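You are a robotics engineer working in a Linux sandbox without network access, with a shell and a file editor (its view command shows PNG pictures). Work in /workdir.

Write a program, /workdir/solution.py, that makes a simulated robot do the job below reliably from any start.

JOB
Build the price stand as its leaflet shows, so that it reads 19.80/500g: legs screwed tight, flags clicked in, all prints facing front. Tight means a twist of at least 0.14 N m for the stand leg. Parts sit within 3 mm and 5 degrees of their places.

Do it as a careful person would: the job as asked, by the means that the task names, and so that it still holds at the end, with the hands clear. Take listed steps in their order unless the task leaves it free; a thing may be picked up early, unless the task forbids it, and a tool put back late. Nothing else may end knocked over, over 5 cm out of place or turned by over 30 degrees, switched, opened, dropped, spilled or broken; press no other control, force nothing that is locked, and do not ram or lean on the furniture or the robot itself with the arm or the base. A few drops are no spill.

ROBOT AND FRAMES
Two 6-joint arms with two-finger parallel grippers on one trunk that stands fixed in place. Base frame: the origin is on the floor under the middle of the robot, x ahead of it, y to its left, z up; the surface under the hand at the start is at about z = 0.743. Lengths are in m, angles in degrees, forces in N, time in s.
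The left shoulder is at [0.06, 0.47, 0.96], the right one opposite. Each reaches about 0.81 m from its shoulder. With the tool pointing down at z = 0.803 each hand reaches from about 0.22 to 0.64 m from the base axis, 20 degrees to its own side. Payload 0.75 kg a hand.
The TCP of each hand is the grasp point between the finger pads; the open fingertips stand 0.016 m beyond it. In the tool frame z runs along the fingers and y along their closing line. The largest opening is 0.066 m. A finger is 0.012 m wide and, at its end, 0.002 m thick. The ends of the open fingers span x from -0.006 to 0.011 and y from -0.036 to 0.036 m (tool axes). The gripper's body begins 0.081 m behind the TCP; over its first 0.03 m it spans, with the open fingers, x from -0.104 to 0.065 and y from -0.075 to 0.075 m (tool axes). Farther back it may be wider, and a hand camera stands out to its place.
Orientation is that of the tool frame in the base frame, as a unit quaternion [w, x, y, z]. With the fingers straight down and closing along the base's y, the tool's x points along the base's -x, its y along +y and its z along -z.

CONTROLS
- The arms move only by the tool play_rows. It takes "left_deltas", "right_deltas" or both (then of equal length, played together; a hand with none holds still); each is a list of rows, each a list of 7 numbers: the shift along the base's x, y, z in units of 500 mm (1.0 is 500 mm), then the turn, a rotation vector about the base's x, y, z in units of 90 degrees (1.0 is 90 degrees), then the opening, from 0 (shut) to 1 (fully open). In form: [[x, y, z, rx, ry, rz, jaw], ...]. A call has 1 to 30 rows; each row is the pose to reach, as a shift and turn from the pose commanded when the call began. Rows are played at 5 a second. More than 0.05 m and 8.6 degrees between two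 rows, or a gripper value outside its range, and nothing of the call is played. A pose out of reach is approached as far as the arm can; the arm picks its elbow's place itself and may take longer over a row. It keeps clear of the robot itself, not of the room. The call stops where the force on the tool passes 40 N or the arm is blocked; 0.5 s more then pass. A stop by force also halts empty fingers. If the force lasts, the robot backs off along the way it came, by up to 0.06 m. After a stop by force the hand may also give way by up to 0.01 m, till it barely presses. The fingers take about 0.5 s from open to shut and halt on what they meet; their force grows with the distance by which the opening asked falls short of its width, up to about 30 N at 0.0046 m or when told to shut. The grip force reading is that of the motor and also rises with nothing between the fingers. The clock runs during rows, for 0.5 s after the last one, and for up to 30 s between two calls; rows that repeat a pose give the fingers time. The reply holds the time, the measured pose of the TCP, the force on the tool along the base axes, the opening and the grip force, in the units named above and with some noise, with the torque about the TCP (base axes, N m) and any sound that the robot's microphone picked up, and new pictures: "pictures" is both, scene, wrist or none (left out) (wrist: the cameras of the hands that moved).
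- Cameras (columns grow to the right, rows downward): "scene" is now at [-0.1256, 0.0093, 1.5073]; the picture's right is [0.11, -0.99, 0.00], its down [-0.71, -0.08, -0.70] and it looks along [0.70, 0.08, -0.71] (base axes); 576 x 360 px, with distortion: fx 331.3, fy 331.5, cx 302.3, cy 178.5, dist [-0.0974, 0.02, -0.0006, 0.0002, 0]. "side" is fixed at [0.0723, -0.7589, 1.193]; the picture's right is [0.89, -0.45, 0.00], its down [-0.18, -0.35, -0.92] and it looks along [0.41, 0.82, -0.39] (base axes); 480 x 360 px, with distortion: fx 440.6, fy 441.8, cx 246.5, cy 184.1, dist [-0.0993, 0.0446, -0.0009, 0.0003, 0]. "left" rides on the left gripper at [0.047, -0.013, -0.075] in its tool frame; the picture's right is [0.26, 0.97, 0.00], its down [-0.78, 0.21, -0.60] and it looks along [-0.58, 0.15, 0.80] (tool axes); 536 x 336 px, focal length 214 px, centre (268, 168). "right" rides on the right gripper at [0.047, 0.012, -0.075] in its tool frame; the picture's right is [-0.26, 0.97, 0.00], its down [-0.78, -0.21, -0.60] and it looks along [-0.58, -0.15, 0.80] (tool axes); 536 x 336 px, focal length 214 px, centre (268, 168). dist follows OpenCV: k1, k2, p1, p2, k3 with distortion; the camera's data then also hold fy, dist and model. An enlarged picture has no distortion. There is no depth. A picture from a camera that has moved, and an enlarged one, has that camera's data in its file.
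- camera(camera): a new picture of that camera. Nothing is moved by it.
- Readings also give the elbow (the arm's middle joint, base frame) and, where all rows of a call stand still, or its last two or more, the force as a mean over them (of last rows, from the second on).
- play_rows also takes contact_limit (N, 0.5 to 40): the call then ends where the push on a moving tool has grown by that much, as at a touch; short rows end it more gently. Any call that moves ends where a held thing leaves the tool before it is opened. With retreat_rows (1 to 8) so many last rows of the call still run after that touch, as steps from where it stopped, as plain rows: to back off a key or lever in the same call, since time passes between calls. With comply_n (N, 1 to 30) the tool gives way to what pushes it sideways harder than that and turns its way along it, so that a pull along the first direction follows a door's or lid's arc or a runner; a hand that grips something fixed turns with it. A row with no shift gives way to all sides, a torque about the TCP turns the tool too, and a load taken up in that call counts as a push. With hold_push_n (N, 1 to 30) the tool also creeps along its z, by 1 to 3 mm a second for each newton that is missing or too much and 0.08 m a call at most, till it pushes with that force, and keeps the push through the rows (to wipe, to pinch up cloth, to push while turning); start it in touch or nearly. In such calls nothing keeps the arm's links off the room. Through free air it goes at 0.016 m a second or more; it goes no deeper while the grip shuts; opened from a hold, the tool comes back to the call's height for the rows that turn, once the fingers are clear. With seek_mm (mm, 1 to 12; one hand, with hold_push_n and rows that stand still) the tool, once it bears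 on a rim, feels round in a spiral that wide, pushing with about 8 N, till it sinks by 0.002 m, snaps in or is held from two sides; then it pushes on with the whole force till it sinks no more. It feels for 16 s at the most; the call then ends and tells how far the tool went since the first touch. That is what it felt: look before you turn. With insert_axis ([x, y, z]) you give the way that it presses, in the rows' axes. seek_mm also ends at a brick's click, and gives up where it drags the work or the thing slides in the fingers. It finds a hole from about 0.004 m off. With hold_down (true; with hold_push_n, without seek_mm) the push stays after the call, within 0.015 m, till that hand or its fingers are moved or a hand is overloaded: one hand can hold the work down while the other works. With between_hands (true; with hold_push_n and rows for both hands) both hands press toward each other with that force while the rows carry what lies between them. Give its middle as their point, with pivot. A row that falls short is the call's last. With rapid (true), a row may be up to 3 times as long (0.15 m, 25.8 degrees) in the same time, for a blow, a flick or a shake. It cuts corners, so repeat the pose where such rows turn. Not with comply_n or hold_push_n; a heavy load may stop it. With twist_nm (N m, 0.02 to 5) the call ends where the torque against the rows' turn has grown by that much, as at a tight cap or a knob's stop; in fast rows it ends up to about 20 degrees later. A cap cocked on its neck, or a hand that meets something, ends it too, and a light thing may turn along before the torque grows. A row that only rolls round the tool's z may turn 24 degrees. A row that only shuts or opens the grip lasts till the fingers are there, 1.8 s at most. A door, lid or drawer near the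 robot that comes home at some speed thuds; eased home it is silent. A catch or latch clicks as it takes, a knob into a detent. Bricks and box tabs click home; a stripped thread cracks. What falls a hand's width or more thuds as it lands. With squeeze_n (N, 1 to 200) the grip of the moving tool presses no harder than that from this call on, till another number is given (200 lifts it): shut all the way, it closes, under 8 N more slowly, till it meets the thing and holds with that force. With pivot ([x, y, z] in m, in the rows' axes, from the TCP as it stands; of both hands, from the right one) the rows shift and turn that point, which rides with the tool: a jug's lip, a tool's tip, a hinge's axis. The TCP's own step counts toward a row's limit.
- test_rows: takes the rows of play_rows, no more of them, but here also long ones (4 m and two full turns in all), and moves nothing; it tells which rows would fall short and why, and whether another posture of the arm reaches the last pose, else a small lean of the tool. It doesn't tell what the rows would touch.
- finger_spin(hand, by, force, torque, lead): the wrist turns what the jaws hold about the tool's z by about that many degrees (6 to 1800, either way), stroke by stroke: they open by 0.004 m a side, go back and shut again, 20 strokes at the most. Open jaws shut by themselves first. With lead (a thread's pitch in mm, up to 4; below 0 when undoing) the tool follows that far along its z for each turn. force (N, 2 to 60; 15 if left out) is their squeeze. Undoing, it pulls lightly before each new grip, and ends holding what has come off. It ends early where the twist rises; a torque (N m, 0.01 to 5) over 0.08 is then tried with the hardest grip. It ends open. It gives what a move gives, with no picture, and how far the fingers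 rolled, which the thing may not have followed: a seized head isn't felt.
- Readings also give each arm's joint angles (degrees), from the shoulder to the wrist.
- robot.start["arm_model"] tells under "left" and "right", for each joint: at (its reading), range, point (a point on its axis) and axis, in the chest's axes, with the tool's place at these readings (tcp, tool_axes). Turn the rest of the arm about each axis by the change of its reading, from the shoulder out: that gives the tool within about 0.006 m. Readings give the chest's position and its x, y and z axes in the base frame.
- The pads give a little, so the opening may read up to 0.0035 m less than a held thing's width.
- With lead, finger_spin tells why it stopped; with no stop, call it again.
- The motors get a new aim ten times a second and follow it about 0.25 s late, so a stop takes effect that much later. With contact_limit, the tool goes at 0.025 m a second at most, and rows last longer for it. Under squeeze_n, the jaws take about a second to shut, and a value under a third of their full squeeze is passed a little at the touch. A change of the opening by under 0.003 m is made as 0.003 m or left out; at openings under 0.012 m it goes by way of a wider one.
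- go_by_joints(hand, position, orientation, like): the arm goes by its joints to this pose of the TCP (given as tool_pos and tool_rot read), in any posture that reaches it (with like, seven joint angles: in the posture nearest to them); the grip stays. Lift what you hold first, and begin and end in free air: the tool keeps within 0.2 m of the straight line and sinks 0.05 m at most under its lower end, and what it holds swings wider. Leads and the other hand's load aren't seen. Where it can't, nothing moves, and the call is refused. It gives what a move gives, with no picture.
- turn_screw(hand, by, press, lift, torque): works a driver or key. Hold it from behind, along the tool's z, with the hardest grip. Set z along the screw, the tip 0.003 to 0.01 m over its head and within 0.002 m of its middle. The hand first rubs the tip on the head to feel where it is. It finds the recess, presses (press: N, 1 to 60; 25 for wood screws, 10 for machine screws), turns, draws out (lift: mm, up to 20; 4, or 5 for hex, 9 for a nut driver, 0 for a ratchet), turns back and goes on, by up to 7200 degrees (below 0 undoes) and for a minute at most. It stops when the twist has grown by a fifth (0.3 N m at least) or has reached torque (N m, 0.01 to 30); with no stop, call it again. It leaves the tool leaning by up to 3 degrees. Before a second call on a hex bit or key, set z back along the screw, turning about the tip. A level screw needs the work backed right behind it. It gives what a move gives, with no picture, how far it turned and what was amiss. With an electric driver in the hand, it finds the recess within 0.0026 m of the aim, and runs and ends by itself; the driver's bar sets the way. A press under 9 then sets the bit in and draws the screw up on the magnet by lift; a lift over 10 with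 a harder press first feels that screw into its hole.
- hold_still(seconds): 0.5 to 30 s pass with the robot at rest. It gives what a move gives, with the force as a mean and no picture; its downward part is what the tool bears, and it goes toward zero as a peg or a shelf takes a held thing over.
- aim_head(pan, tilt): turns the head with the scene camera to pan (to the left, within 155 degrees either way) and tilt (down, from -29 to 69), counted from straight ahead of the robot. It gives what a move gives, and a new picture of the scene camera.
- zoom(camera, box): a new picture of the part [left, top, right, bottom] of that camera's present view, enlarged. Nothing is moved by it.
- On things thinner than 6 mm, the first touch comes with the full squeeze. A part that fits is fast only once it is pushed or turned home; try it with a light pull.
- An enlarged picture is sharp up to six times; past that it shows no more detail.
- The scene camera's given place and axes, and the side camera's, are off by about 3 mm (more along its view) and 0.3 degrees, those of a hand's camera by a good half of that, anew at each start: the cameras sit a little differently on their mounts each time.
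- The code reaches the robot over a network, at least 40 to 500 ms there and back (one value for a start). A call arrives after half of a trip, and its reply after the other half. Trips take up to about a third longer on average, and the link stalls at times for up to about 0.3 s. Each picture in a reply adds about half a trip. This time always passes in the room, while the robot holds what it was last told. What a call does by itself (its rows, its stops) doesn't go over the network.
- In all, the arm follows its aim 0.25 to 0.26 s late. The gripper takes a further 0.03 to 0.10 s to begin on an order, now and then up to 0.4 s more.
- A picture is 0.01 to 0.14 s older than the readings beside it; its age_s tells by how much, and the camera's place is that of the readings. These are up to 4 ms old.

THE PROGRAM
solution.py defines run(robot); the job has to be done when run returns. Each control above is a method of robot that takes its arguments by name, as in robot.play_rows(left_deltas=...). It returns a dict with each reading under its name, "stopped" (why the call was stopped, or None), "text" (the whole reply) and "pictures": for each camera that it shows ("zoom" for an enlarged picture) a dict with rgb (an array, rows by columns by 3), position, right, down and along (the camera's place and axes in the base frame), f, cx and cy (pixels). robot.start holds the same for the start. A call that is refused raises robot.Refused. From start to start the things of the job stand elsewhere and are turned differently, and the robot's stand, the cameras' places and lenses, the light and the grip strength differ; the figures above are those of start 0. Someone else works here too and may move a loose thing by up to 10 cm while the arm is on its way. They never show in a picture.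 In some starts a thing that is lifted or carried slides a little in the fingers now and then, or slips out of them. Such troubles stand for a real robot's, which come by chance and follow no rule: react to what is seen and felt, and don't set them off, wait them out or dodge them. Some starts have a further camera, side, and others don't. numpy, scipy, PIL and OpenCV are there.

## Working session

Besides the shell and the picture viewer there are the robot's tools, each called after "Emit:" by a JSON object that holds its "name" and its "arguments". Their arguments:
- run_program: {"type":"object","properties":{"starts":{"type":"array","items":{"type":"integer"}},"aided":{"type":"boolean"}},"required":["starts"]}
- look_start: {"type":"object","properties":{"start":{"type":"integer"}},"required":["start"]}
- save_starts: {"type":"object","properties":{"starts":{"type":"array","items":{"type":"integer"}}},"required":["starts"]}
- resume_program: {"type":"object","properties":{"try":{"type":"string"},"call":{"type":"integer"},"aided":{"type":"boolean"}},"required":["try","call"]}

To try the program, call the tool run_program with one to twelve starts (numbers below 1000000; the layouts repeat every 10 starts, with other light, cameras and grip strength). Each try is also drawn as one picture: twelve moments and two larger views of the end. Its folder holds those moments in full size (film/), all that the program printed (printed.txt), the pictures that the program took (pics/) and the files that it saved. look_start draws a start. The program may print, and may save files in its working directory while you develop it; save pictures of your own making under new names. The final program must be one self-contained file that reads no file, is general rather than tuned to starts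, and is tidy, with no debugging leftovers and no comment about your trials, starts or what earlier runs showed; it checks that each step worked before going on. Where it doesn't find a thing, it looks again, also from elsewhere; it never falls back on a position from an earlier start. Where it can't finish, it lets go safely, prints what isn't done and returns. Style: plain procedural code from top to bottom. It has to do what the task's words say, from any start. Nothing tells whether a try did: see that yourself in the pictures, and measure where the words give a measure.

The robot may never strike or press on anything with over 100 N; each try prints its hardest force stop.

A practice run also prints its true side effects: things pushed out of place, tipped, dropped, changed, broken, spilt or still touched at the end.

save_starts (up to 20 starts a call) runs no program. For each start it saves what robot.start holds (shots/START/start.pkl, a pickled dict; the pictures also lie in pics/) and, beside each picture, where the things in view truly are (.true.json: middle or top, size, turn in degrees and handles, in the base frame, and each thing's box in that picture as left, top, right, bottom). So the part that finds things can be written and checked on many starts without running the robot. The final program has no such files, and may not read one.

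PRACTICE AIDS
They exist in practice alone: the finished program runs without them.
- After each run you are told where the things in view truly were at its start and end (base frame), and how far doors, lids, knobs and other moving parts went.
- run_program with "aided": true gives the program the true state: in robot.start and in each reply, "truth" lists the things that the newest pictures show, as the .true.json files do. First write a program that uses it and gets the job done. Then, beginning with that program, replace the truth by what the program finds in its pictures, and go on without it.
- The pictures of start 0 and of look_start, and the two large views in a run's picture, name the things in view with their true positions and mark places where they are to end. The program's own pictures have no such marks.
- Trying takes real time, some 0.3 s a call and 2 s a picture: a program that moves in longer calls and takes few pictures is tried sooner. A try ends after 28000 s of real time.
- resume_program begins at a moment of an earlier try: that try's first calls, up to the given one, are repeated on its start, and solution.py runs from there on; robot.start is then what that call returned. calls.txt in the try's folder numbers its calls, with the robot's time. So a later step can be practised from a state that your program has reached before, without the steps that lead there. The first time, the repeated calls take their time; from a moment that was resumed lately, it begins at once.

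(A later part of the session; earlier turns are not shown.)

Emit:
{"name": "resume_program", "arguments": {"try": "062_start291", "call": 350}}

```text
start 291: the program ran to its end; ended at 1622 s after 643 calls; force stops 0; side effects: none; picture: runs/063_start291/film.png
truly, at the start (base frame, m): tile rail middle [0.535, -0.01, 0.768], turned -90.0 degrees; yuan tile middle [0.414, -0.189, 0.779], turned 123.0 degrees; number one tile middle [0.659, 0.212, 0.748], turned -84.0 degrees; number nine tile middle [0.527, -0.188, 0.779], turned -118.0 degrees; point tile middle [0.571, -0.235, 0.78], turned -90.0 degrees; number eight tile middle [0.471, 0.266, 0.771], turned -22.0 degrees; number zero tile middle [0.308, -0.139, 0.779], turned -67.0 degrees; weight tile middle [0.455, 0.215, 0.78], turned -90.0 degrees; red name card middle [0.595, -0.01, 0.814], turned -90.0 degrees; stand leg middle [0.359, 0.123, 0.762], turned -84.0 degrees; stand leg middle [0.369, -0.157, 0.762], turned -70.0 degrees; orange star flag middle [0.33, 0.05, 0.832], turned -90.0 degrees; green round flag middle [0.33, -0.07, 0.831], turned -90.0 degrees; number five tile middle [0.339, -0.235, 0.78], turned -90.0 degrees; number three tile middle [0.397, 0.215, 0.78], turned -90.0 degrees; stand foot middle [0.43, -0.01, 0.763], turned -90.0 degrees
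truly, at the end (base frame, m): tile rail middle [0.514, 0.007, 0.775], turned -75.0 degrees; yuan tile middle [0.414, -0.189, 0.779], turned 123.0 degrees; number one tile middle [0.659, 0.212, 0.748], turned -84.0 degrees; number nine tile middle [0.528, -0.188, 0.779], turned -118.0 degrees; point tile middle [0.571, -0.235, 0.78], turned -90.0 degrees; number eight tile middle [0.471, 0.266, 0.771], turned -22.0 degrees; number zero tile middle [0.308, -0.139, 0.779], turned -67.0 degrees; weight tile middle [0.456, 0.215, 0.78], turned -90.0 degrees; red name card middle [0.595, -0.01, 0.814], turned -90.0 degrees; stand leg middle [0.43, 0.071, 0.795], turned 32.0 degrees; stand leg middle [0.431, -0.089, 0.795], turned -82.0 degrees; orange star flag middle [0.33, 0.05, 0.832], turned -90.0 degrees; green round flag middle [0.33, -0.07, 0.831], turned -90.0 degrees; clear divider middle [0.39, -0.436, 0.79], turned 0.0 degrees; clear divider middle [0.39, -0.398, 0.79], turned 0.0 degrees; clear divider middle [0.39, -0.474, 0.79], turned 0.0 degrees
rail [ 67.44  26.95  19.27  12.68 -90.76  11.26]
False
```

```bash
cd /workdir; grep -v "look \|  move " runs/063_start291/log.txt | cut -c1-190 | awk '/CHECKPOINT ready/{f=1} f' | head -90; grep -c . tmp/rr1.txt; cat tmp/rr1.txt | cut -c1-200 | grep -v "True.*HO1[^H]*$"
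```

```text
CHECKPOINT ready 45
# 45 t=685 lose rail
# 45 t=685 survey
   settle lying [ 39.39  11.28  18.43 -12.04  88.74  12.24] top [1.  0.3 0. ] front [-0. -0.  1.] sup 0.39 out 1.20 mark 0.99 faces -1.23
   settle lying [  39.38   11.29   18.8  -118.34  -15.95 -119.41] top [1.  0.3 0. ] front [ 0.  0. -1.] sup 0.44 out 1.20 mark 1.04 faces -0.67
   settle lying [ 57.72  16.23  33.75 -22.32 178.23   0.77] top [ 0.  0. -1.] front [1.  0.2 0. ] sup 0.39 out 1.14 mark 0.97 faces -0.31
   settle lying [  58.52   14.52    0.29   -0.86   -0.07 -164.98] top [0. 0. 1.] front [ 1.   0.3 -0. ] sup 0.29 out 1.12 mark 0.85 faces -0.73
   settle lying [ 69.94  19.81  18.58  11.88 -89.3   11.82] top [-1.  -0.3  0. ] front [-0.  0. -1.] sup 0.40 out 0.99 mark 0.90 faces -0.18
   settle lying [  72.49   20.47   19.03  119.26   16.08 -119.33] top [-1.  -0.3  0. ] front [ 0. -0.  1.] sup 0.37 out 1.20 mark 0.97 faces -1.42
   settle lying [57.13 16.31 -0.25 -0.21 -0.35 14.71] top [-0.  0.  1.] front [-1.  -0.3 -0. ] sup 0.34 out 1.16 mark 0.92 faces -1.30
   settle lying [ 57.25  16.12  34.58 177.8   22.45  -0.04] top [ 0. -0. -1.] front [-1.  -0.2  0. ] sup 0.54 out 1.19 mark 1.13 faces -1.64
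   settle lying [57.01 16.25 -0.27 -0.34 -0.13 14.75] top [-0.  0.  1.] front [-1.  -0.3 -0. ] sup 0.36 out 1.17 mark 0.94 faces -1.26
   settle lying [  57.97   15.47    0.33   -0.94   -0.59 -165.15] top [0. 0. 1.] front [ 1.   0.3 -0. ] sup 0.31 out 1.15 mark 0.88 faces -0.72
   settle lying [ 38.81  11.26  18.74 -11.54  88.97  12.91] top [1.  0.3 0. ] front [-0. -0.  1.] sup 0.47 out 1.19 mark 1.07 faces -1.08
   settle lying [  72.06   20.53   19.34  118.97   16.33 -119.54] top [-1.  -0.3  0. ] front [ 0. -0.  1.] sup 0.39 out 1.20 mark 0.99 faces -1.42
   settle lying [  58.15   16.33   33.56   23.38 -178.31    0.14] top [-0. -0. -1.] front [ 1.   0.3 -0. ] sup 0.50 out 1.17 mark 1.09 faces -0.86
   settle lying [ 57.41  16.2   34.43 177.89  22.65  -0.32] top [-0. -0. -1.] front [-1.  -0.3  0. ] sup 0.54 out 1.19 mark 1.14 faces -1.64
   settle lying [ 70.42  20.    18.11  12.65 -89.51  11.76] top [-1.  -0.3 -0. ] front [ 0.  0. -1.] sup 0.41 out 1.01 mark 0.91 faces -0.17
   settle lying [  38.83   11.29   18.5  -118.79  -15.3  -118.64] top [1.  0.3 0. ] front [-0.  0. -1.] sup 0.43 out 1.17 mark 1.01 faces -0.17
   settle propped [  41.9    10.43   22.25    2.72  -11.43 -171.25] top [-0.   0.1  1. ] front [1.  0.1 0. ] sup 0.36 out 1.00 mark 0.81 faces -0.24
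   settle propped [ 24.34   9.96  35.03 -12.73  84.09   0.7 ] top [1.  0.2 0.1] front [-0.1  0.1  1. ] sup 0.55 out 1.09 mark 1.04 faces -1.08
   settle propped [ 40.84  14.1   53.78 172.11  13.71   1.7 ] top [ 0.  -0.1 -1. ] front [-1.  -0.2 -0. ] sup 0.50 out 1.09 mark 0.99 faces -1.71
   settle propped [ 40.36  13.26  54.64 -15.31 178.3  -10.13] top [ 0.  -0.1 -1. ] front [1.  0.2 0. ] sup 0.52 out 1.08 mark 1.01 faces -0.66
   settle foot [-24.58   1.06  62.    -0.    -0.     0.31] top [-0.  0.  1.] front [-1. -0. -0.] sup 0.17 out 0.51 mark 0.63 faces -1.57
   settle foot [ -24.79    1.1    61.97    0.01   -0.01 -179.62] top [-0.  0.  1.] front [1. 0. 0.] sup 0.19 out 0.54 mark 0.66 faces -0.63
   settle perched [-11.59  -0.71  74.68  -0.01  -4.48   9.7 ] top [-0.1 -0.   1. ] front [-1.  -0.2 -0.1] sup 0.24 out 0.77 mark 0.63 faces 0.34
   settle perched [ -11.56   -2.32   76.31   15.46   -2.72 -166.44] top [-0.2  0.   1. ] front [1.  0.2 0.2] sup 0.35 out 0.74 mark 0.72 faces -0.44
   settle lying [ 38.84  11.26  18.8  -11.42  89.48  13.14] top [1.  0.3 0. ] front [ 0. -0.  1.] sup 0.52 out 1.20 mark 1.12 faces -1.22
   settle lying [  38.84   11.35   18.41 -118.29  -15.14 -118.87] top [1.  0.3 0. ] front [ 0.  0. -1.] sup 0.51 out 1.14 mark 1.09 faces -0.17
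   settle lying [  57.95   15.06   34.06   23.26 -178.33    0.4 ] top [-0. -0. -1.] front [ 1.   0.3 -0. ] sup 0.49 out 1.17 mark 1.07 faces -0.72
   settle lying [  58.55   13.11    0.39   -0.32    0.74 -166.05] top [ 0. -0.  1.] front [ 1.   0.2 -0. ] sup 0.33 out 1.11 mark 0.89 faces -0.51
   settle lying [ 70.31  19.63  18.42  12.08 -89.64  11.73] top [-1.  -0.3 -0. ] front [ 0.  0. -1.] sup 0.41 out 0.98 mark 0.90 faces -0.13
   settle lying [  72.38   20.51   18.71  118.45   16.03 -119.95] top [-1.  -0.3  0. ] front [ 0. -0.  1.] sup 0.40 out 1.21 mark 1.01 faces -1.39
   settle lying [56.17 18.   -0.07 -0.42  0.19 14.49] top [0. 0. 1.] front [-1.  -0.3  0. ] sup 0.25 out 1.10 mark 0.80 faces -1.26
   settle lying [ 57.37  15.06  34.68 178.22  23.42  -0.48] top [-0. -0. -1.] front [-1.  -0.3  0. ] sup 0.55 out 1.15 mark 1.13 faces -1.83
   settle propped [  39.05   21.98   22.16    3.01  -13.07 -172.09] top [-0.   0.1  1. ] front [1.  0.1 0. ] sup 0.40 out 1.04 mark 0.87 faces -0.18
   settle propped [  53.13   26.72   38.86  119.17    0.15 -118.74] top [-1.  -0.1  0. ] front [-0.   0.1  1. ] sup 0.39 out 1.10 mark 0.89 faces -1.35
   settle propped [ 36.97  25.28  55.63 170.74  11.88   1.07] top [ 0.  -0.2 -1. ] front [-1.  -0.1 -0. ] sup 0.48 out 1.15 mark 1.01 faces -1.53
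   settle propped [ 38.68  25.39  53.43 -12.53 178.39 -13.51] top [ 0.  -0.1 -1. ] front [1.  0.1 0. ] sup 0.48 out 1.11 mark 0.99 faces -0.53
   settle lying [56.82 16.11 -0.22  0.14 -0.21 14.96] top [-0. -0.  1.] front [-1.  -0.3 -0. ] sup 0.27 out 1.12 mark 0.83 faces -1.20
   settle lying [  58.51   14.29    0.21   -0.11    0.73 -166.17] top [ 0. -0.  1.] front [ 1.   0.2 -0. ] sup 0.30 out 1.07 mark 0.83 faces -0.51
   settle lying [ 38.6   11.39  18.65 -11.42  89.02  12.75] top [1.  0.3 0. ] front [-0. -0.  1.] sup 0.50 out 1.19 mark 1.09 faces -1.08
   settle lying [  72.48   20.65   18.84  118.65   16.94 -119.34] top [-1.  -0.3  0. ] front [ 0. -0.  1.] sup 0.37 out 1.17 mark 0.96 faces -1.40
   settle lying [  57.95   15.59   34.03   22.74 -178.26    0.95] top [-0. -0. -1.] front [ 1.   0.3 -0. ] sup 0.48 out 1.18 mark 1.07 faces -0.79
   settle lying [  58.11   15.09   34.1  -178.28  -24.2     1.12] top [-0. -0. -1.] front [-1.  -0.3  0. ] sup 0.45 out 1.13 mark 1.02 faces -1.57
   settle lying [ 69.46  20.5   18.84  12.88 -89.03  11.76] top [-1.  -0.3  0. ] front [-0.  0. -1.] sup 0.42 out 0.99 mark 0.91 faces -0.12
   settle lying [  38.79   11.31   18.62 -118.6   -15.19 -118.71] top [1.  0.3 0. ] front [-0.  0. -1.] sup 0.52 out 1.14 mark 1.09 faces 0.00
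   settle foot [-24.57   1.    62.     0.    -0.     0.06] top [-0. -0.  1.] front [-1. -0. -0.] sup 0.22 out 0.51 mark 0.67 faces -1.45
   settle foot [ -24.85    0.99   61.96    0.01    0.   -179.77] top [-0. -0.  1.] front [1. 0. 0.] sup 0.20 out 0.54 mark 0.67 faces -0.54
   settle perched [-12.9   -2.58  75.55  -0.43  -3.94   9.15] top [-0.1  0.   1. ] front [-1.  -0.2 -0.1] sup 0.28 out 0.77 mark 0.67 faces 0.39
   settle perched [ -10.32   -2.36   75.48   16.47   -2.46 -166.27] top [-0.2  0.   1. ] front [1.  0.2 0.2] sup 0.37 out 0.70 mark 0.72 faces -0.38
   settle propped [51.03 17.46  8.03  3.85 -3.61 17.73] top [-0.1 -0.1  1. ] front [-1.  -0.3 -0.1] sup 0.40 out 1.14 mark 0.92 faces -1.24
   settle propped [  50.6    14.58    7.28   -9.03    2.09 -162.49] top [ 0.1 -0.   1. ] front [ 0.9  0.3 -0.1] sup 0.34 out 1.12 mark 0.85 faces -0.30
   settle propped [ 31.67   9.4   27.14 -11.35  86.35  13.36] top [1.  0.3 0.1] front [-0. -0.  1.] sup 0.61 out 1.22 mark 1.17 faces -1.37
   settle propped [  64.81   19.9    27.11  116.96   19.61 -120.86] top [-1.  -0.3  0. ] front [ 0. -0.  1.] sup 0.40 out 1.17 mark 0.94 faces -1.42
   settle propped [  51.01   14.68   42.13   24.53 -177.39   -0.87] top [-0.  0. -1.] front [ 1.   0.3 -0. ] sup 0.59 out 1.18 mark 1.13 faces -0.72
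   settle propped [  52.3    14.82   40.68 -177.43  -24.91    1.82] top [-0.  0. -1.] front [-1.  -0.3  0. ] sup 0.59 out 1.19 mark 1.13 faces -1.77
   settle propped [  33.06   10.41   25.1  -112.9   -14.11 -118.53] top [0.9 0.3 0.1] front [ 0.   0.1 -1. ] sup 0.61 out 1.18 mark 1.15 faces -0.33
   settle lying [57.36 16.16 -0.23 -0.27 -0.63 14.78] top [-0.  0.  1.] front [-1.  -0.3 -0. ] sup 0.33 out 1.19 mark 0.92 faces -1.38
   settle lying [  57.77   15.91    0.56   -0.97   -0.63 -165.27] top [0. 0. 1.] front [ 1.   0.3 -0. ] sup 0.30 out 1.12 mark 0.86 faces -0.71
   settle lying [ 39.14  10.75  18.73 -12.1   88.7   10.5 ] top [1.  0.2 0. ] front [-0.  0.  1.] sup 0.44 out 1.19 mark 1.04 faces -1.37
   settle lying [  72.66   20.53   19.13  119.88   15.95 -118.38] top [-1.  -0.3 -0. ] front [-0. -0.  1.] sup 0.30 out 1.16 mark 0.88 faces -1.48
   settle lying [ 58.64  16.45  34.03 -20.54 177.67   0.58] top [ 0.  0. -1.] front [1.  0.2 0. ] sup 0.36 out 1.13 mark 0.93 faces -0.52
   settle lying [ 57.7   16.22  33.87 178.13  22.94   0.24] top [ 0. -0. -1.] front [-1.  -0.3 -0. ] sup 0.53 out 1.20 mark 1.13 faces -1.92
   settle lying [ 70.48  19.87  18.55  12.61 -89.55  11.52] top [-1.  -0.3 -0. ] front [ 0.  0. -1.] sup 0.38 out 1.04 mark 0.90 faces -0.38
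   settle lying [  39.02   11.02   18.61 -118.33  -15.24 -118.95] top [1.  0.3 0. ] front [ 0.  0. -1.] sup 0.47 out 1.16 mark 1.05 faces -0.33
   settle lying [ 35.37  24.24  18.8  -11.99  88.74  12.36] top [1.  0.3 0. ] front [-0. -0.  1.] sup 0.47 out 0.98 mark 0.96 faces -1.39
   settle lying [  38.31   13.19   19.01 -119.33  -16.23 -119.98] top [1.  0.3 0. ] front [ 0. -0. -1.] sup 0.41 out 1.12 mark 0.96 faces -0.38
   settle lying [  58.18   16.51   33.55   23.85 -178.4    -0.09] top [-0.  0. -1.] front [ 1.   0.3 -0. ] sup 0.46 out 1.18 mark 1.05 faces -0.79
   settle lying [  57.53   18.16    0.09   -0.57    0.23 -164.71] top [ 0. -0.  1.] front [ 1.   0.3 -0. ] sup 0.22 out 1.04 mark 0.74 faces -0.71
   settle lying [ 68.52  24.48  18.45  11.71 -88.79  11.95] top [-1.  -0.3  0. ] front [-0. -0. -1.] sup 0.44 out 0.89 mark 0.89 faces -0.13
   settle lying [  72.67   20.36   18.72  119.11   14.83 -119.43] top [-1.  -0.3  0. ] front [0. 0. 1.] sup 0.34 out 1.18 mark 0.93 faces -1.45
   settle lying [56.75 16.86 -0.46  0.68  0.36 15.57] top [ 0. -0.  1.] front [-1.  -0.3  0. ] sup 0.33 out 1.16 mark 0.91 faces -1.37
   settle lying [ 52.12  37.72  33.83 178.17  23.22  -0.84] top [-0. -0. -1.] front [-1.  -0.3  0. ] sup 0.46 out 1.04 mark 0.99 faces -1.66
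   settle perched [-8.49 27.5  77.23 -2.73 -9.54 12.21] top [-0.2  0.   1. ] front [-1.  -0.2 -0.2] sup 0.26 out 1.14 mark 0.83 faces -1.35
   settle perched [ -14.3    26.66   75.26    9.86   -0.25 -169.37] top [-0.1 -0.   1. ] front [1.  0.2 0.1] sup 0.24 out 0.79 mark 0.63 faces -0.66
   settle lying [-191.14 -222.46    8.65  126.05   -1.84 -127.82] top [-1.  0.  0.] front [0. 0. 1.] sup 0.44 out 0.47 mark 0.68 faces -1.37
   settle lying [-187.14 -202.12    8.9    -1.69  -91.15    0.34] top [-1.  0. -0.] front [ 0. -0. -1.] sup 0.40 out 0.18 mark 0.49 faces -0.07
   settle lying [-208.51 -218.86   23.11 -179.65    5.46   -1.43] top [ 0.  0. -1.] front [-1.   0.1 -0. ] sup 0.28 out 0.32 mark 0.45 faces -1.41
   settle lying [-207.57 -218.53  -10.56   -0.19   -0.64   -4.01] top [-0.  0.  1.] front [-1.   0.1 -0. ] sup 0.28 out 0.31 mark 0.43 faces -1.05
   settle lying [-224.73 -217.32    8.32  126.96    0.43  126.68] top [ 1. -0. -0.] front [-0. -0. -1.] sup 0.48 out 0.45 mark 0.70 faces -0.52
   settle lying [-229.93 -212.48    8.28    6.61   89.57   -8.12] top [ 1.  -0.2  0. ] front [-0.  0.  1.] sup 0.29 out 0.24 mark 0.41 faces -1.48
   settle lying [-207.99 -221.82  -10.78   -0.81    1.12  176.07] top [-0.  0.  1.] front [ 1.  -0.1  0. ] sup 0.28 out 0.32 mark 0.44 faces -0.59
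   settle lying [-214.57 -216.66   22.47    0.42  177.67   -0.92] top [ 0. -0. -1.] front [ 1. -0.  0.] sup 0.33 out 0.42 mark 0.54 faces -1.00
   settle lying [-200.46 -302.74    8.05  128.91   -0.94 -125.47] top [-1.  0. -0.] front [-0.  0.  1.] sup 0.44 out 0.39 mark 0.63 faces -0.97
   settle lying [-195.65 -297.22    8.19   -3.25  -90.17   -3.39] top [-1.   0.1 -0. ] front [ 0.  0. -1.] sup 0.29 out 0.26 mark 0.42 faces -0.48
   settle lying [-215.99 -301.64   23.17 -179.85   -0.06   -3.91] top [ 0.  0. -1.] front [-1. -0. -0.] sup 0.36 out 0.64 mark 0.68 faces -1.70
   settle lying [-215.28 -298.92  -11.63   -0.43   -2.19   -0.21] top [-0.  0.  1.] front [-1.  0. -0.] sup 0.43 out 0.46 mark 0.65 faces -1.84
   settle lying [-230.2  -300.31    8.02  124.96   -3.34  126.27] top [ 1.  -0.1  0. ] front [ 0. -0. -1.] sup 0.31 out 0.29 mark 0.46 faces -0.36
   settle lying [-225.32 -297.      8.77   -0.34   91.79   -1.04] top [ 1. -0. -0.] front [0. 0. 1.] sup 0.48 out 0.40 mark 0.68 faces -1.22
60
44 roll 180 slope 0 yaw 182 [ 94. -41.  17.] False l l l l rail!! 5s
49 roll -90 slope -6 yaw 1 [ 99. -35.  35.] False l l l l rail!! 18s
53 roll 90 slope 0 yaw 206 [-22.   8. 319.] False l HO0(g y45 z[ 0.9  0.5 -0. ]; t y45 z[ 0.9  0.5 -0. ]) HO0(g y45 z[ 0.9  0.5 -0. ]; t y45 z[ 0.9  0.5 -0. ]) HO0(g y45 z[ 0.9  0.5 -0. ]; t y45 z[ 0.
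57 roll 90 slope 0 yaw 177 [-74.  37. 319.] False r OUT[24.  0.] HO0(g y-45 z[ 0.9 -0.5  0. ]; t y-45 z[ 0.9 -0.5  0. ]) HO0(g y-45 z[ 0.9 -0.5  0. ]; t y-45 z[ 0.9 -0.5  0. ]) HO0(g y-45 z[ 0.9 -0.5 
58 roll 180 slope -6 yaw 176 [90. -9. 33.] False rail!! 9s
77 roll -90 slope 6 yaw 155 [-74.  37. 319.] False r HO0(g y-45 z[-0.8 -0.6  0. ]; t y-45 z[-0.8 -0.6  0. ]) HO0(g y-45 z[-0.8 -0.6  0. ]; t y-45 z[-0.8 -0.6  0. ]) HO0(g y-45 z[-0.8 -0.6  0. ]; t y-4
99 roll 180 slope -3 yaw -9 [94. 14. 25.] False l l l l rail!! 10s
```

View /workdir/runs/063_start291/film.png

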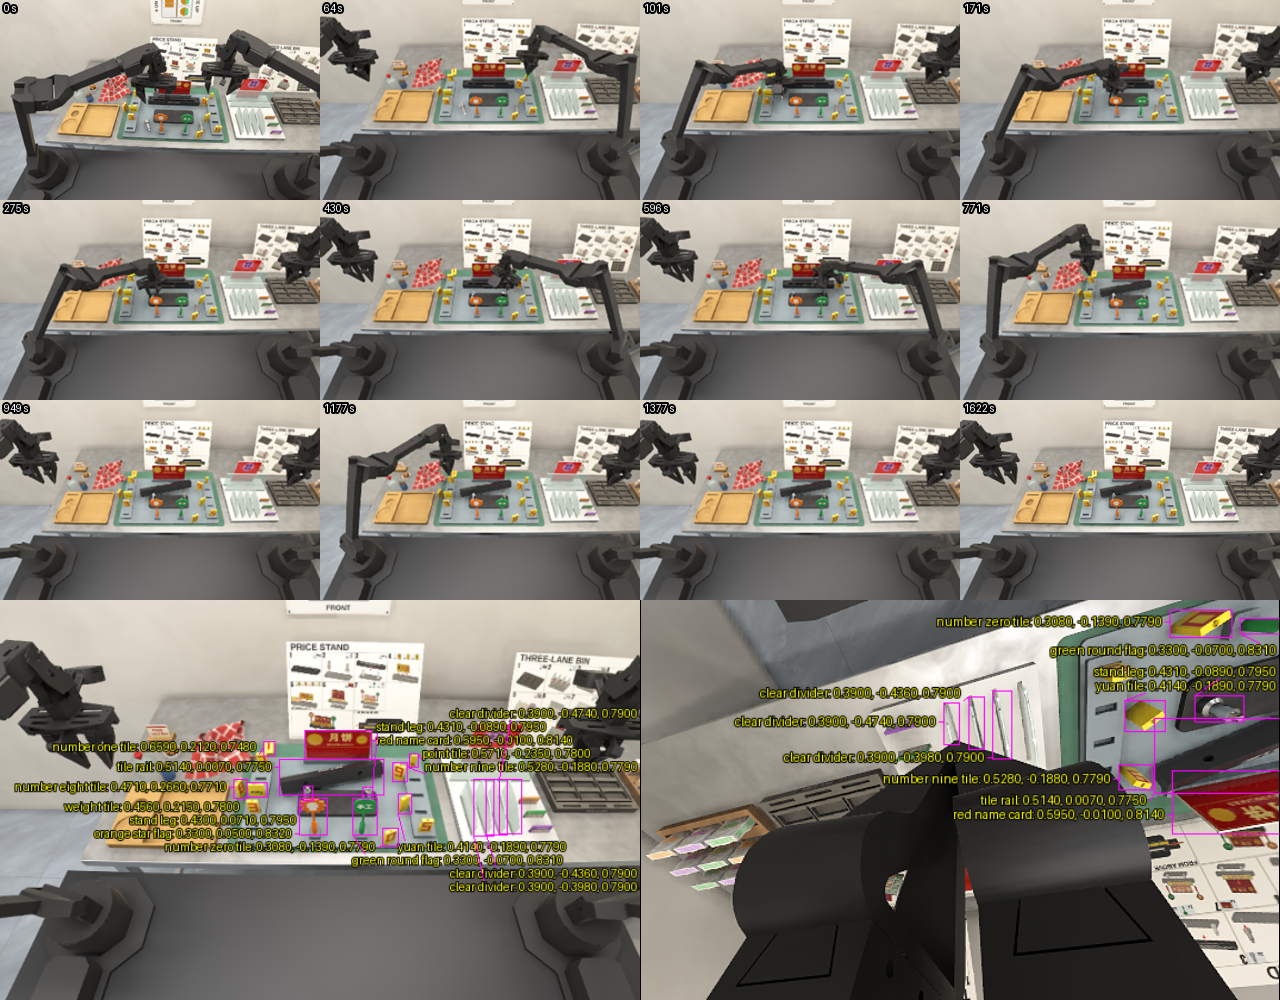

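```bash
cd /workdir && grep -v "look \|  move \|settle" runs/063_start291/log.txt | cut -c1-150 | awk '/CHECKPOINT ready/{f=1} f' | head -40; grep -n "adopt" runs/063_start291/log.txt | grep rail | head; ls runs/063_start291/pics | wc -l; ls runs/063_start291/ov | head -60 | tr '\n' ' '; cat tmp/seq.py; sed -n 69,90p dev.py
```

```text
CHECKPOINT ready 45
# 45 t=685 lose rail
# 45 t=685 survey
## 61 t=707 adopt {kind=rail rest=lying mark=1.49}
# 61 survey -> None cpu 14
CHECKPOINT found 61
# 61 t=707 fit rail
## 61 t=707 plan rail [ 67.4  27.   19.3  12.7 -90.8  11.3]
## 61 plan -> {hand=left tool=[ 38.7  66.2  35.5 104.4 136.2  -6.7] width=34 cost=20.65 target=[ 67.4  27.   19.3  12.7 -90.8  11.3] final=True} cpu 1
## 61 t=707 grip rail {hand=left tool=[ 38.7  66.2  35.5 104.4 136.2  -6.7] width=34 cost=20.65 target=[ 67.4  27.   19.3  12.7 -90.8  11.3] final=Tru
### 65 t=714 lose rail
## 65 grip -> False cpu 0
## 65 t=714 survey
### 81 t=738 adopt {kind=rail rest=lying mark=1.48}
## 81 survey -> None cpu 14
## 81 t=738 plan rail [ 66.   33.   19.5  12.6 -91.2  11.3]
## 81 plan -> {hand=left tool=[ 58.8  -6.9  32.3  88.6 114.5 -29.7] width=34 cost=20.30 target=[ 66.   33.   19.5  12.6 -91.2  11.3] final=True} cpu 1
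## 81 t=738 grip rail {hand=left tool=[ 58.8  -6.9  32.3  88.6 114.5 -29.7] width=34 cost=20.30 target=[ 66.   33.   19.5  12.6 -91.2  11.3] final=Tru
### 85 t=746 lose rail
## 85 grip -> False cpu 1
## 85 t=746 survey
### 101 t=770 adopt {kind=rail rest=lying mark=1.40}
## 101 survey -> None cpu 14
## 101 t=770 plan rail [  38.2    4.8   18.2 -117.2  -15.1 -120.5]
## 101 plan -> {hand=left tool=[  41.1   57.2   34.5  139.  -106.5   13.1] width=34 cost=20.11 target=[  38.2    4.8   18.2 -117.2  -15.1 -120.5] fina
## 101 t=770 grip rail {hand=left tool=[  41.1   57.2   34.5  139.  -106.5   13.1] width=34 cost=20.11 target=[  38.2    4.8   18.2 -117.2  -15.1 -120
### 105 t=779 lose rail
## 105 grip -> False cpu 0
## 105 t=779 survey
### 121 t=803 adopt {kind=rail rest=lying mark=1.42}
## 121 survey -> None cpu 14
## 121 t=803 plan rail [ 66.1  30.8  19.6  12.2 -91.2  11.7]
## 121 plan -> {hand=left tool=[ 58.9  -8.9  32.7  88.3 114.2 -30.1] width=34 cost=20.33 target=[ 66.1  30.8  19.6  12.2 -91.2  11.7] final=True} cpu 
## 121 t=803 grip rail {hand=left tool=[ 58.9  -8.9  32.7  88.3 114.2 -30.1] width=34 cost=20.33 target=[ 66.1  30.8  19.6  12.2 -91.2  11.7] final=Tr
### 125 t=812 lose rail
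## 125 grip -> False cpu 1
## 125 t=812 survey
### 141 t=836 adopt {kind=rail rest=lying mark=1.41}
## 141 survey -> None cpu 14
## 141 t=836 plan rail [  35.    16.8   18.4 -117.2  -15.1 -120.4]
70:## 42 t=676 adopt {kind=rail rest=lying mark=1.37}
228:## 61 t=707 adopt {kind=rail rest=lying mark=1.49}
377:### 81 t=738 adopt {kind=rail rest=lying mark=1.48}
531:### 101 t=770 adopt {kind=rail rest=lying mark=1.40}
680:### 121 t=803 adopt {kind=rail rest=lying mark=1.42}
831:### 141 t=836 adopt {kind=rail rest=lying mark=1.41}
974:### 161 t=867 adopt {kind=rail rest=lying mark=1.41}
1125:### 181 t=900 adopt {kind=rail rest=lying mark=1.42}
1273:### 201 t=933 adopt {kind=rail rest=lying mark=1.43}
1423:### 220 t=964 adopt {kind=rail rest=lying mark=1.39}
1076
0015.pkl 0015_scene.jpg 0041.pkl 0041_left.jpg 0045.pkl 0045_right.jpg 0049.pkl 0049_scene.jpg 0050.pkl 0050_scene.jpg 0060.pkl 0060_left.jpg 0064.pkl 0064_scene.jpg 0065.pkl 0065_scene.jpg 0069.pkl 0069_scene.jpg 0070.pkl 0070_scene.jpg 0080.pkl 0080_left.jpg 0084.pkl 0084_scene.jpg 0085.pkl 0085_scene.jpg 0089.pkl 0089_scene.jpg 0090.pkl 0090_scene.jpg 0100.pkl 0100_left.jpg 0104.pkl 0104_scene.jpg 0105.pkl 0105_scene.jpg 0109.pkl 0109_scene.jpg 0110.pkl 0110_scene.jpg 0120.pkl 0120_left.jpg 0124.pkl 0124_scene.jpg 0125.pkl 0125_scene.jpg 0129.pkl 0129_scene.jpg 0130.pkl 0130_scene.jpg 0140.pkl 0140_left.jpg 0144.pkl 0144_scene.jpg 0145.pkl 0145_scene.jpg 0149.pkl 0149_scene.jpg 0150.pkl 0150_scene.jpg import sys,glob,json
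from PIL import Image, ImageDraw
run,a,b,out=sys.argv[1],int(sys.argv[2]),int(sys.argv[3]),sys.argv[4]
cols=int(sys.argv[5]) if len(sys.argv)>5 else 4
W=1600//cols;H=W*10//16
fs=sorted((int(f.split('/')[-1].split('_')[0]),f) for f in glob.glob(f'runs/{run}/pics/*.png'))
fs=[(n,f) for n,f in fs if a<=n<=b]
M=Image.new('RGB',(W*cols,H*((len(fs)+cols-1)//cols)))
for k,(n,f) in enumerate(fs):
    i=Image.open(f).convert('RGB'); i.thumbnail((W,H),Image.LANCZOS)
    ImageDraw.Draw(i).text((3,3),str(n),fill=(0,0,255))
    M.paste(i,((k%cols)*W,(k//cols)*H))
M.save(out)
def hook_views(out='ov'):
    import os; os.makedirs(out,exist_ok=True); orig=sol.track_all
    def track_all(view,last=None):
        n=state['robot'].n
        if SNAP[0]: pickle.dump((state['cov'].astype(np.float32),nodes,parts,arms,{k:view[k] for k in('f','cx','cy','camera')},last),open('%s/%04d.pkl'%(out,n),'wb'))
        f=orig(view,last)
        names=[k for k in parts if known(k) and k in f and k!='board']
        cv2.imwrite('%s/%04d_%s.jpg'%(out,n,view['camera'].split()[0]),overlay(view,1.5,names or ['board'])[...,::-1],[cv2.IMWRITE_JPEG_QUALITY,88])
        log('  look',n,view['camera'].split()[0],' '.join('%s%s %.2f'%('*'*(k==last),k.replace(' ','_'),x) for k,x in f.items()))
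        return f
    sol.track_all=track_all
def log(*a):
    with open('log.txt','a') as f: print(*a,file=f)
def fmt(x):
    if isinstance(x,np.ndarray) and x.shape==(4,4): return str(six(x).round(1))
    if isinstance(x,dict): return '{%s}'%' '.join('%s=%s'%(k,fmt(v)) for k,v in x.items() if k in('hand','tool','width','cost','final','target','kind','rest','mark'))
    if isinstance(x,(list,tuple)): return '[%s]'%' '.join(map(fmt,x[:4]))
    if isinstance(x,np.ndarray): return str(x.round(2)) if x.size<8 else '..'
    return '%.2f'%x if isinstance(x,float) else str(x)
DEPTH=[0]
def trace(*names):
    for fn in names:
```

```bash
cd /workdir && ls runs/063_start291/pics/*.png | sed 's/.*\///' | sort -n | sed -n 345,385p | tr '\n' ' '; python3 - <<'EOF'
import glob,json
fs=sorted((int(f.split('/')[-1].split('_')[0]),f) for f in glob.glob('runs/063_start291/pics/*.json'))
print(len(fs), fs[0], fs[-1])
EOF
```

```text
820_zoom.png 821_zoom.png 822_zoom.png 824_zoom.png 825_zoom.png 827_zoom.png 828_zoom.png 829_zoom.png 831_zoom.png 832_zoom.png 833_zoom.png 834_zoom.png 835_zoom.png 836_zoom.png 837_zoom.png 838_zoom.png 839_zoom.png 840_zoom.png 841_zoom.png 842_zoom.png 844_zoom.png 845_zoom.png 847_zoom.png 848_zoom.png 849_zoom.png 851_zoom.png 852_zoom.png 853_zoom.png 854_zoom.png 855_zoom.png 856_zoom.png 858_zoom.png 859_zoom.png 860_zoom.png 861_zoom.png 862_zoom.png 863_zoom.png 865_zoom.png 866_zoom.png 868_zoom.png 869_zoom.png 538 (396, 'runs/063_start291/pics/396_scene.json') (1055, 'runs/063_start291/pics/1055_zoom.json')
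```

```bash
cd /workdir && python3 tmp/seq.py 063_start291 440 462 tmp/s.png 4
```

```text
(no output)
```

View /workdir/tmp/s.png

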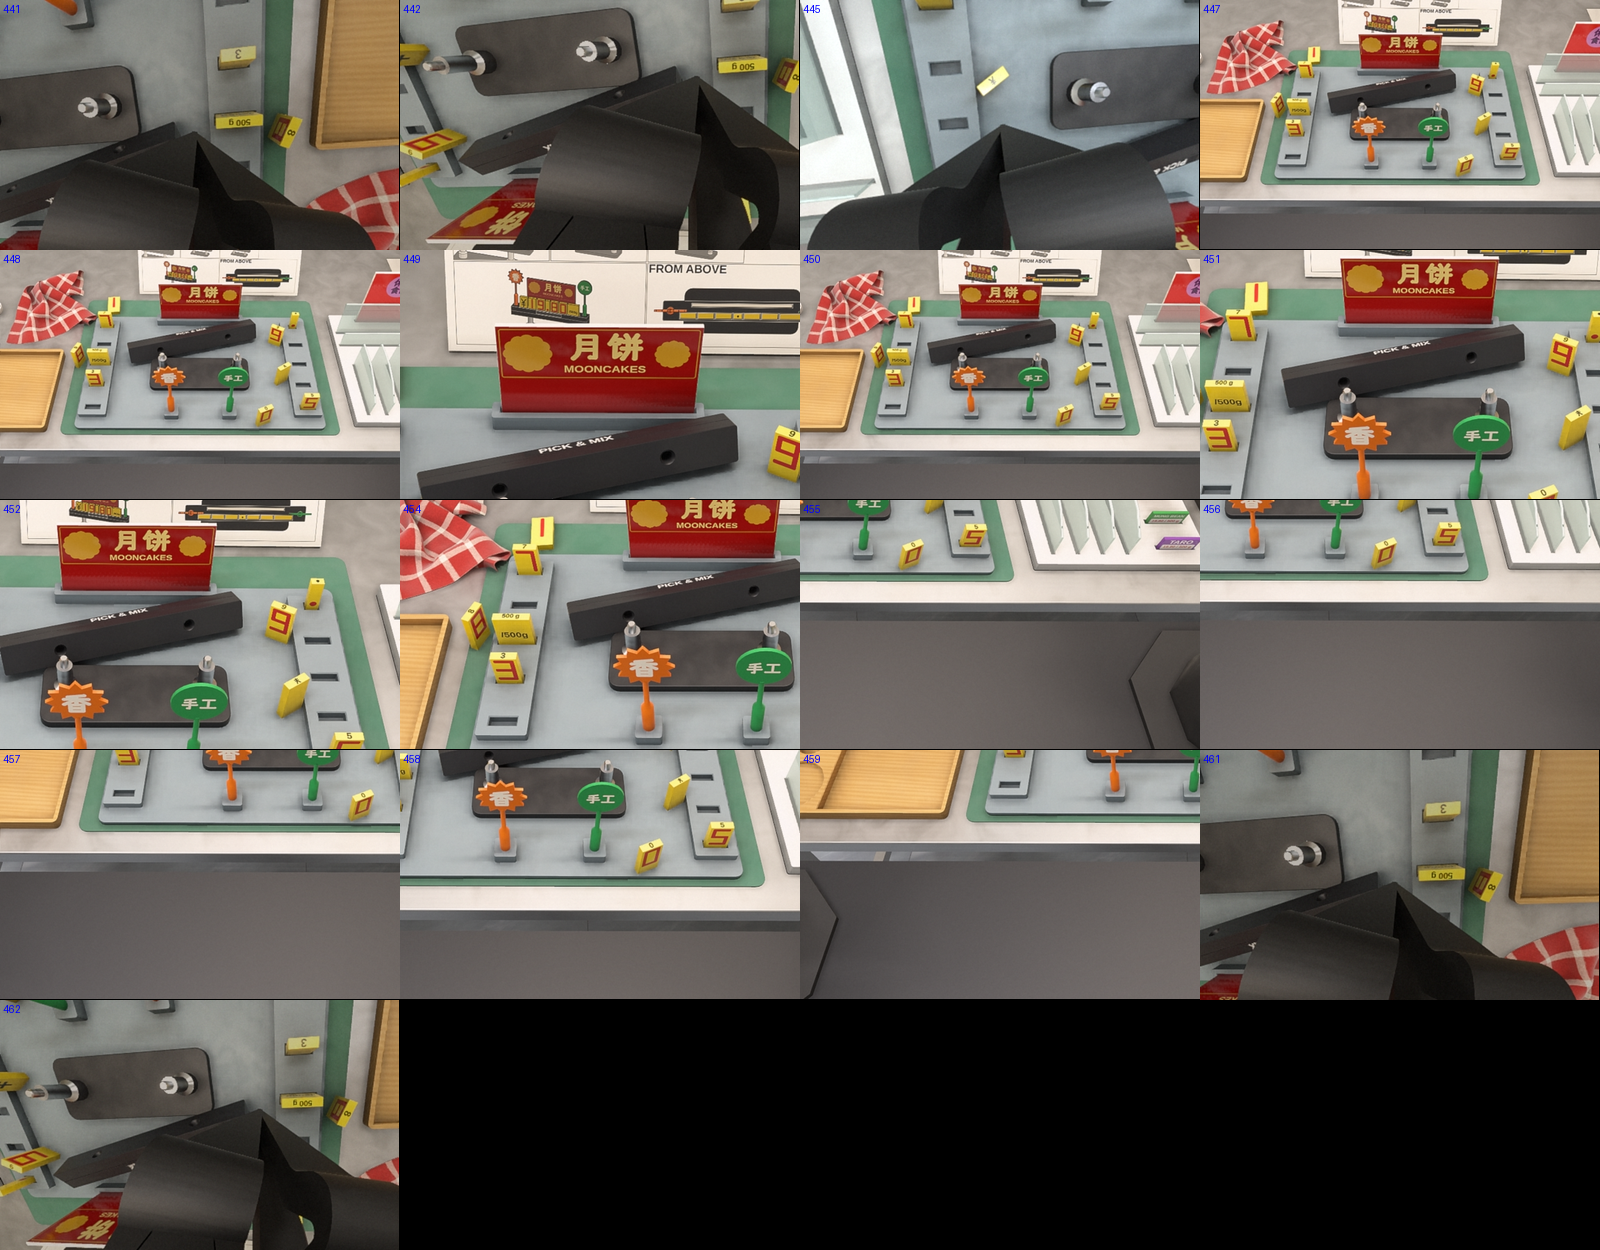

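```bash
cd /workdir && grep -n "^def search" -A16 src/p2.py; grep -n "^def fit_edges" -A62 src/p2.py; grep -n "^def overlay" -A14 dev.py
```

```text
435:def search(score, mean, cov, rounds=6, count=500):
436-    """Narrows a cloud of guesses down to the best; score also gets the cloud's covariance."""
437-    weights = np.linspace(1, 0.1, 20) ** 2
438-    for k in range(rounds):
439-        values, axes = np.linalg.eigh(cov)
440-        noise = rng.standard_normal((count * (3 if k == 0 else 1), len(mean)))
441-        guesses = mean + (noise * np.sqrt(np.maximum(values, 0))) @ axes.T
442-        best = guesses[np.argsort(-score(guesses, cov))[:20]]
443-        mean, cov = weights @ best / weights.sum(), np.cov(best.T) + 0.1 * cov
444-    return mean
445-
446-
447-def power_of_two(blur):
448-    return float(np.clip(2 ** round(np.log2(blur + 0.01)), 1, 8))
449-
450-
451-def pixel_spread(J, cov):
455:def fit_edges(views, shape, T, centre, prior, boxes, balls=True, finest=0.08):
456-    """Moves a shape from pose T onto its edges in the views, within a prior about the centre."""
457-    def edges_at(d):
458-        found = [(v, seen_edges(v, shape, twist(d, centre) @ T, boxes, balls=balls)) for v in views]
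459-        return [(v, edges) for v, edges in found if len(edges) >= 8]
460-
461-    def lines_at(d):
462-        M = twist(d, centre) @ inv(twist(listed, centre))
463-        return [(v, *edge_lines(v, np.c_[apply(M, e[:, :3]), e[:, 3:]], centre + d[:3]))
464-                for v, e in shown]
465-
466-    def score(guesses, cov):
467-        total = 0
468-        for view, pixels, normals, J in lines:
469-            k = slice(None, None, 1 + len(pixels) * len(lines) // 260)
470-            blur = power_of_two(pixel_spread(J, cov) / 6)
471-            moved = pixels[k] + (J[k] @ (guesses - d).T).transpose(2, 0, 1)
472-            total = total + edge_agreement(view, moved, normals[k, ::-1] * (1, -1), blur).mean(1)
473-        return total / len(lines) - 0.002 * (guesses @ stiffness * guesses).sum(1)
474-
475-    d = listed = np.zeros(6)
476-    stiffness = np.linalg.inv(prior + np.diag((1e-3 * LOOSE) ** 2))
477-    shown = edges_at(d)
478-    if sum(len(edges) for _, edges in shown) < 20:
479-        return None
480-    lines = lines_at(d)
481-    spread = max(pixel_spread(J, prior) for *_, J in lines)
482-    for share in (1, 0.3):
483-        if spread * share > 2.5:
484-            d = listed = search(score, d, prior * share ** 2)
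485-            shown = edges_at(d)
486-            if not shown:
487-                return None
488-            lines = lines_at(d)
489-    for reach in (3, 2, 1.5, 1.2, 1.2)[0 if spread > 1.5 else 2:]:
490-        rows, shifts, strengths = [], [], []
491-        for view, pixels, normals, J in lines_at(d):
492-            shift, strength = nearest_edges(view, pixels, normals, reach)
493-            rows.append(np.c_[np.einsum("ni,nij->nj", normals, J), np.ones(len(J))])
494-            shifts.append(shift)
495-            strengths.append(strength)
496-        J, shift, strength = np.vstack(rows), np.hstack(shifts), np.hstack(strengths)
497-        trust = np.minimum(strength / 0.4, 1) * min(2.0, 120 * len(rows) / len(J))
498-        step = np.zeros(7)
499-        for _ in range(3):
500-            weights = trust / (1 + ((shift - J @ step) / (0.6 * reach)) ** 2)
501-            H, g = (J.T * weights) @ J, (J.T * weights) @ shift
502-            H[6, 6] += 1 / 0.35 ** 2
503-            info = H[:6, :6] - np.outer(H[6, :6], H[6, :6]) / H[6, 6]
504-            pull = g[:6] - H[6, :6] * g[6] / H[6, 6]
505-            step[:6] = np.linalg.solve(info + stiffness, pull - stiffness @ d)
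506-            step[6] = (g[6] - H[6, :6] @ step[:6]) / H[6, 6]
507-        d = d + step[:6]
508-    close = (np.abs(shift - J @ step) < 1.2) & (strength > 0)
509-    K = J[:, :3]
510-    few = np.eye(3) * (K ** 2).sum() * (0.01 + 3 / len(K))
511-    shares = np.linalg.solve(K.T @ K + few, K[close].T @ K[close] + few)
512-    weakest = np.linalg.eigvals(shares).real.min()
513-    fine = max(finest, 0.2 / pixels_per_mm(views[0], centre))
514-    floor = np.diag(np.repeat([fine, 1.25 * fine / min(shape["radius"], 150)], 3) ** 2)
515-    soften = np.linalg.inv(np.eye(6) + info @ floor)
516-    return dict(T=twist(d, centre) @ T, info=soften @ info, pull=soften @ (pull - info @ step[:6]),
517-                support=float(min(close.mean(), weakest + 0.1)), count=len(close),
34:def overlay(view,sc=2,names=None):
35-    im=cv2.resize((255*(view['rgb']/255.)**0.7).astype(np.uint8),None,fx=sc,fy=sc,interpolation=cv2.INTER_CUBIC)
36-    for n in names or parts:
37-        e=seen_edges(view,printed_shape(n),where(n),solids([n]),most=900)
38-        if len(e)<3: continue
39-        px,nr,_=edge_lines(view,e,np.zeros(3)); r,st=nearest_edges(view,px,nr,1.2)
40-        for p,a in zip(px,r):
41-            x,y=((p+0.5)*sc).astype(int); im[max(y-1,0):y+1,max(x-1,0):x+1]=(0,255,0) if abs(a)<1.2 else (255,0,255)
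42-    return im
43-def grid(ims,cols):
44-    h=max(i.shape[0] for i in ims); w=max(i.shape[1] for i in ims); ims=[np.pad(i,((0,h-i.shape[0]),(0,w-i.shape[1]),(0,0))) for i in ims]
45-    while len(ims)%cols: ims.append(ims[0]*0)
46-    return np.vstack([np.hstack(ims[i:i+cols]) for i in range(0,len(ims),cols)])
47-def six(T): return np.r_[T[:3,3],rotvec(T[:3,:3])/DEG]
48-def sd(name,other='board',centre=None): return np.sqrt(np.diag(doubt(name,other,middle(name) if centre is None else centre)))/LOOSE
```

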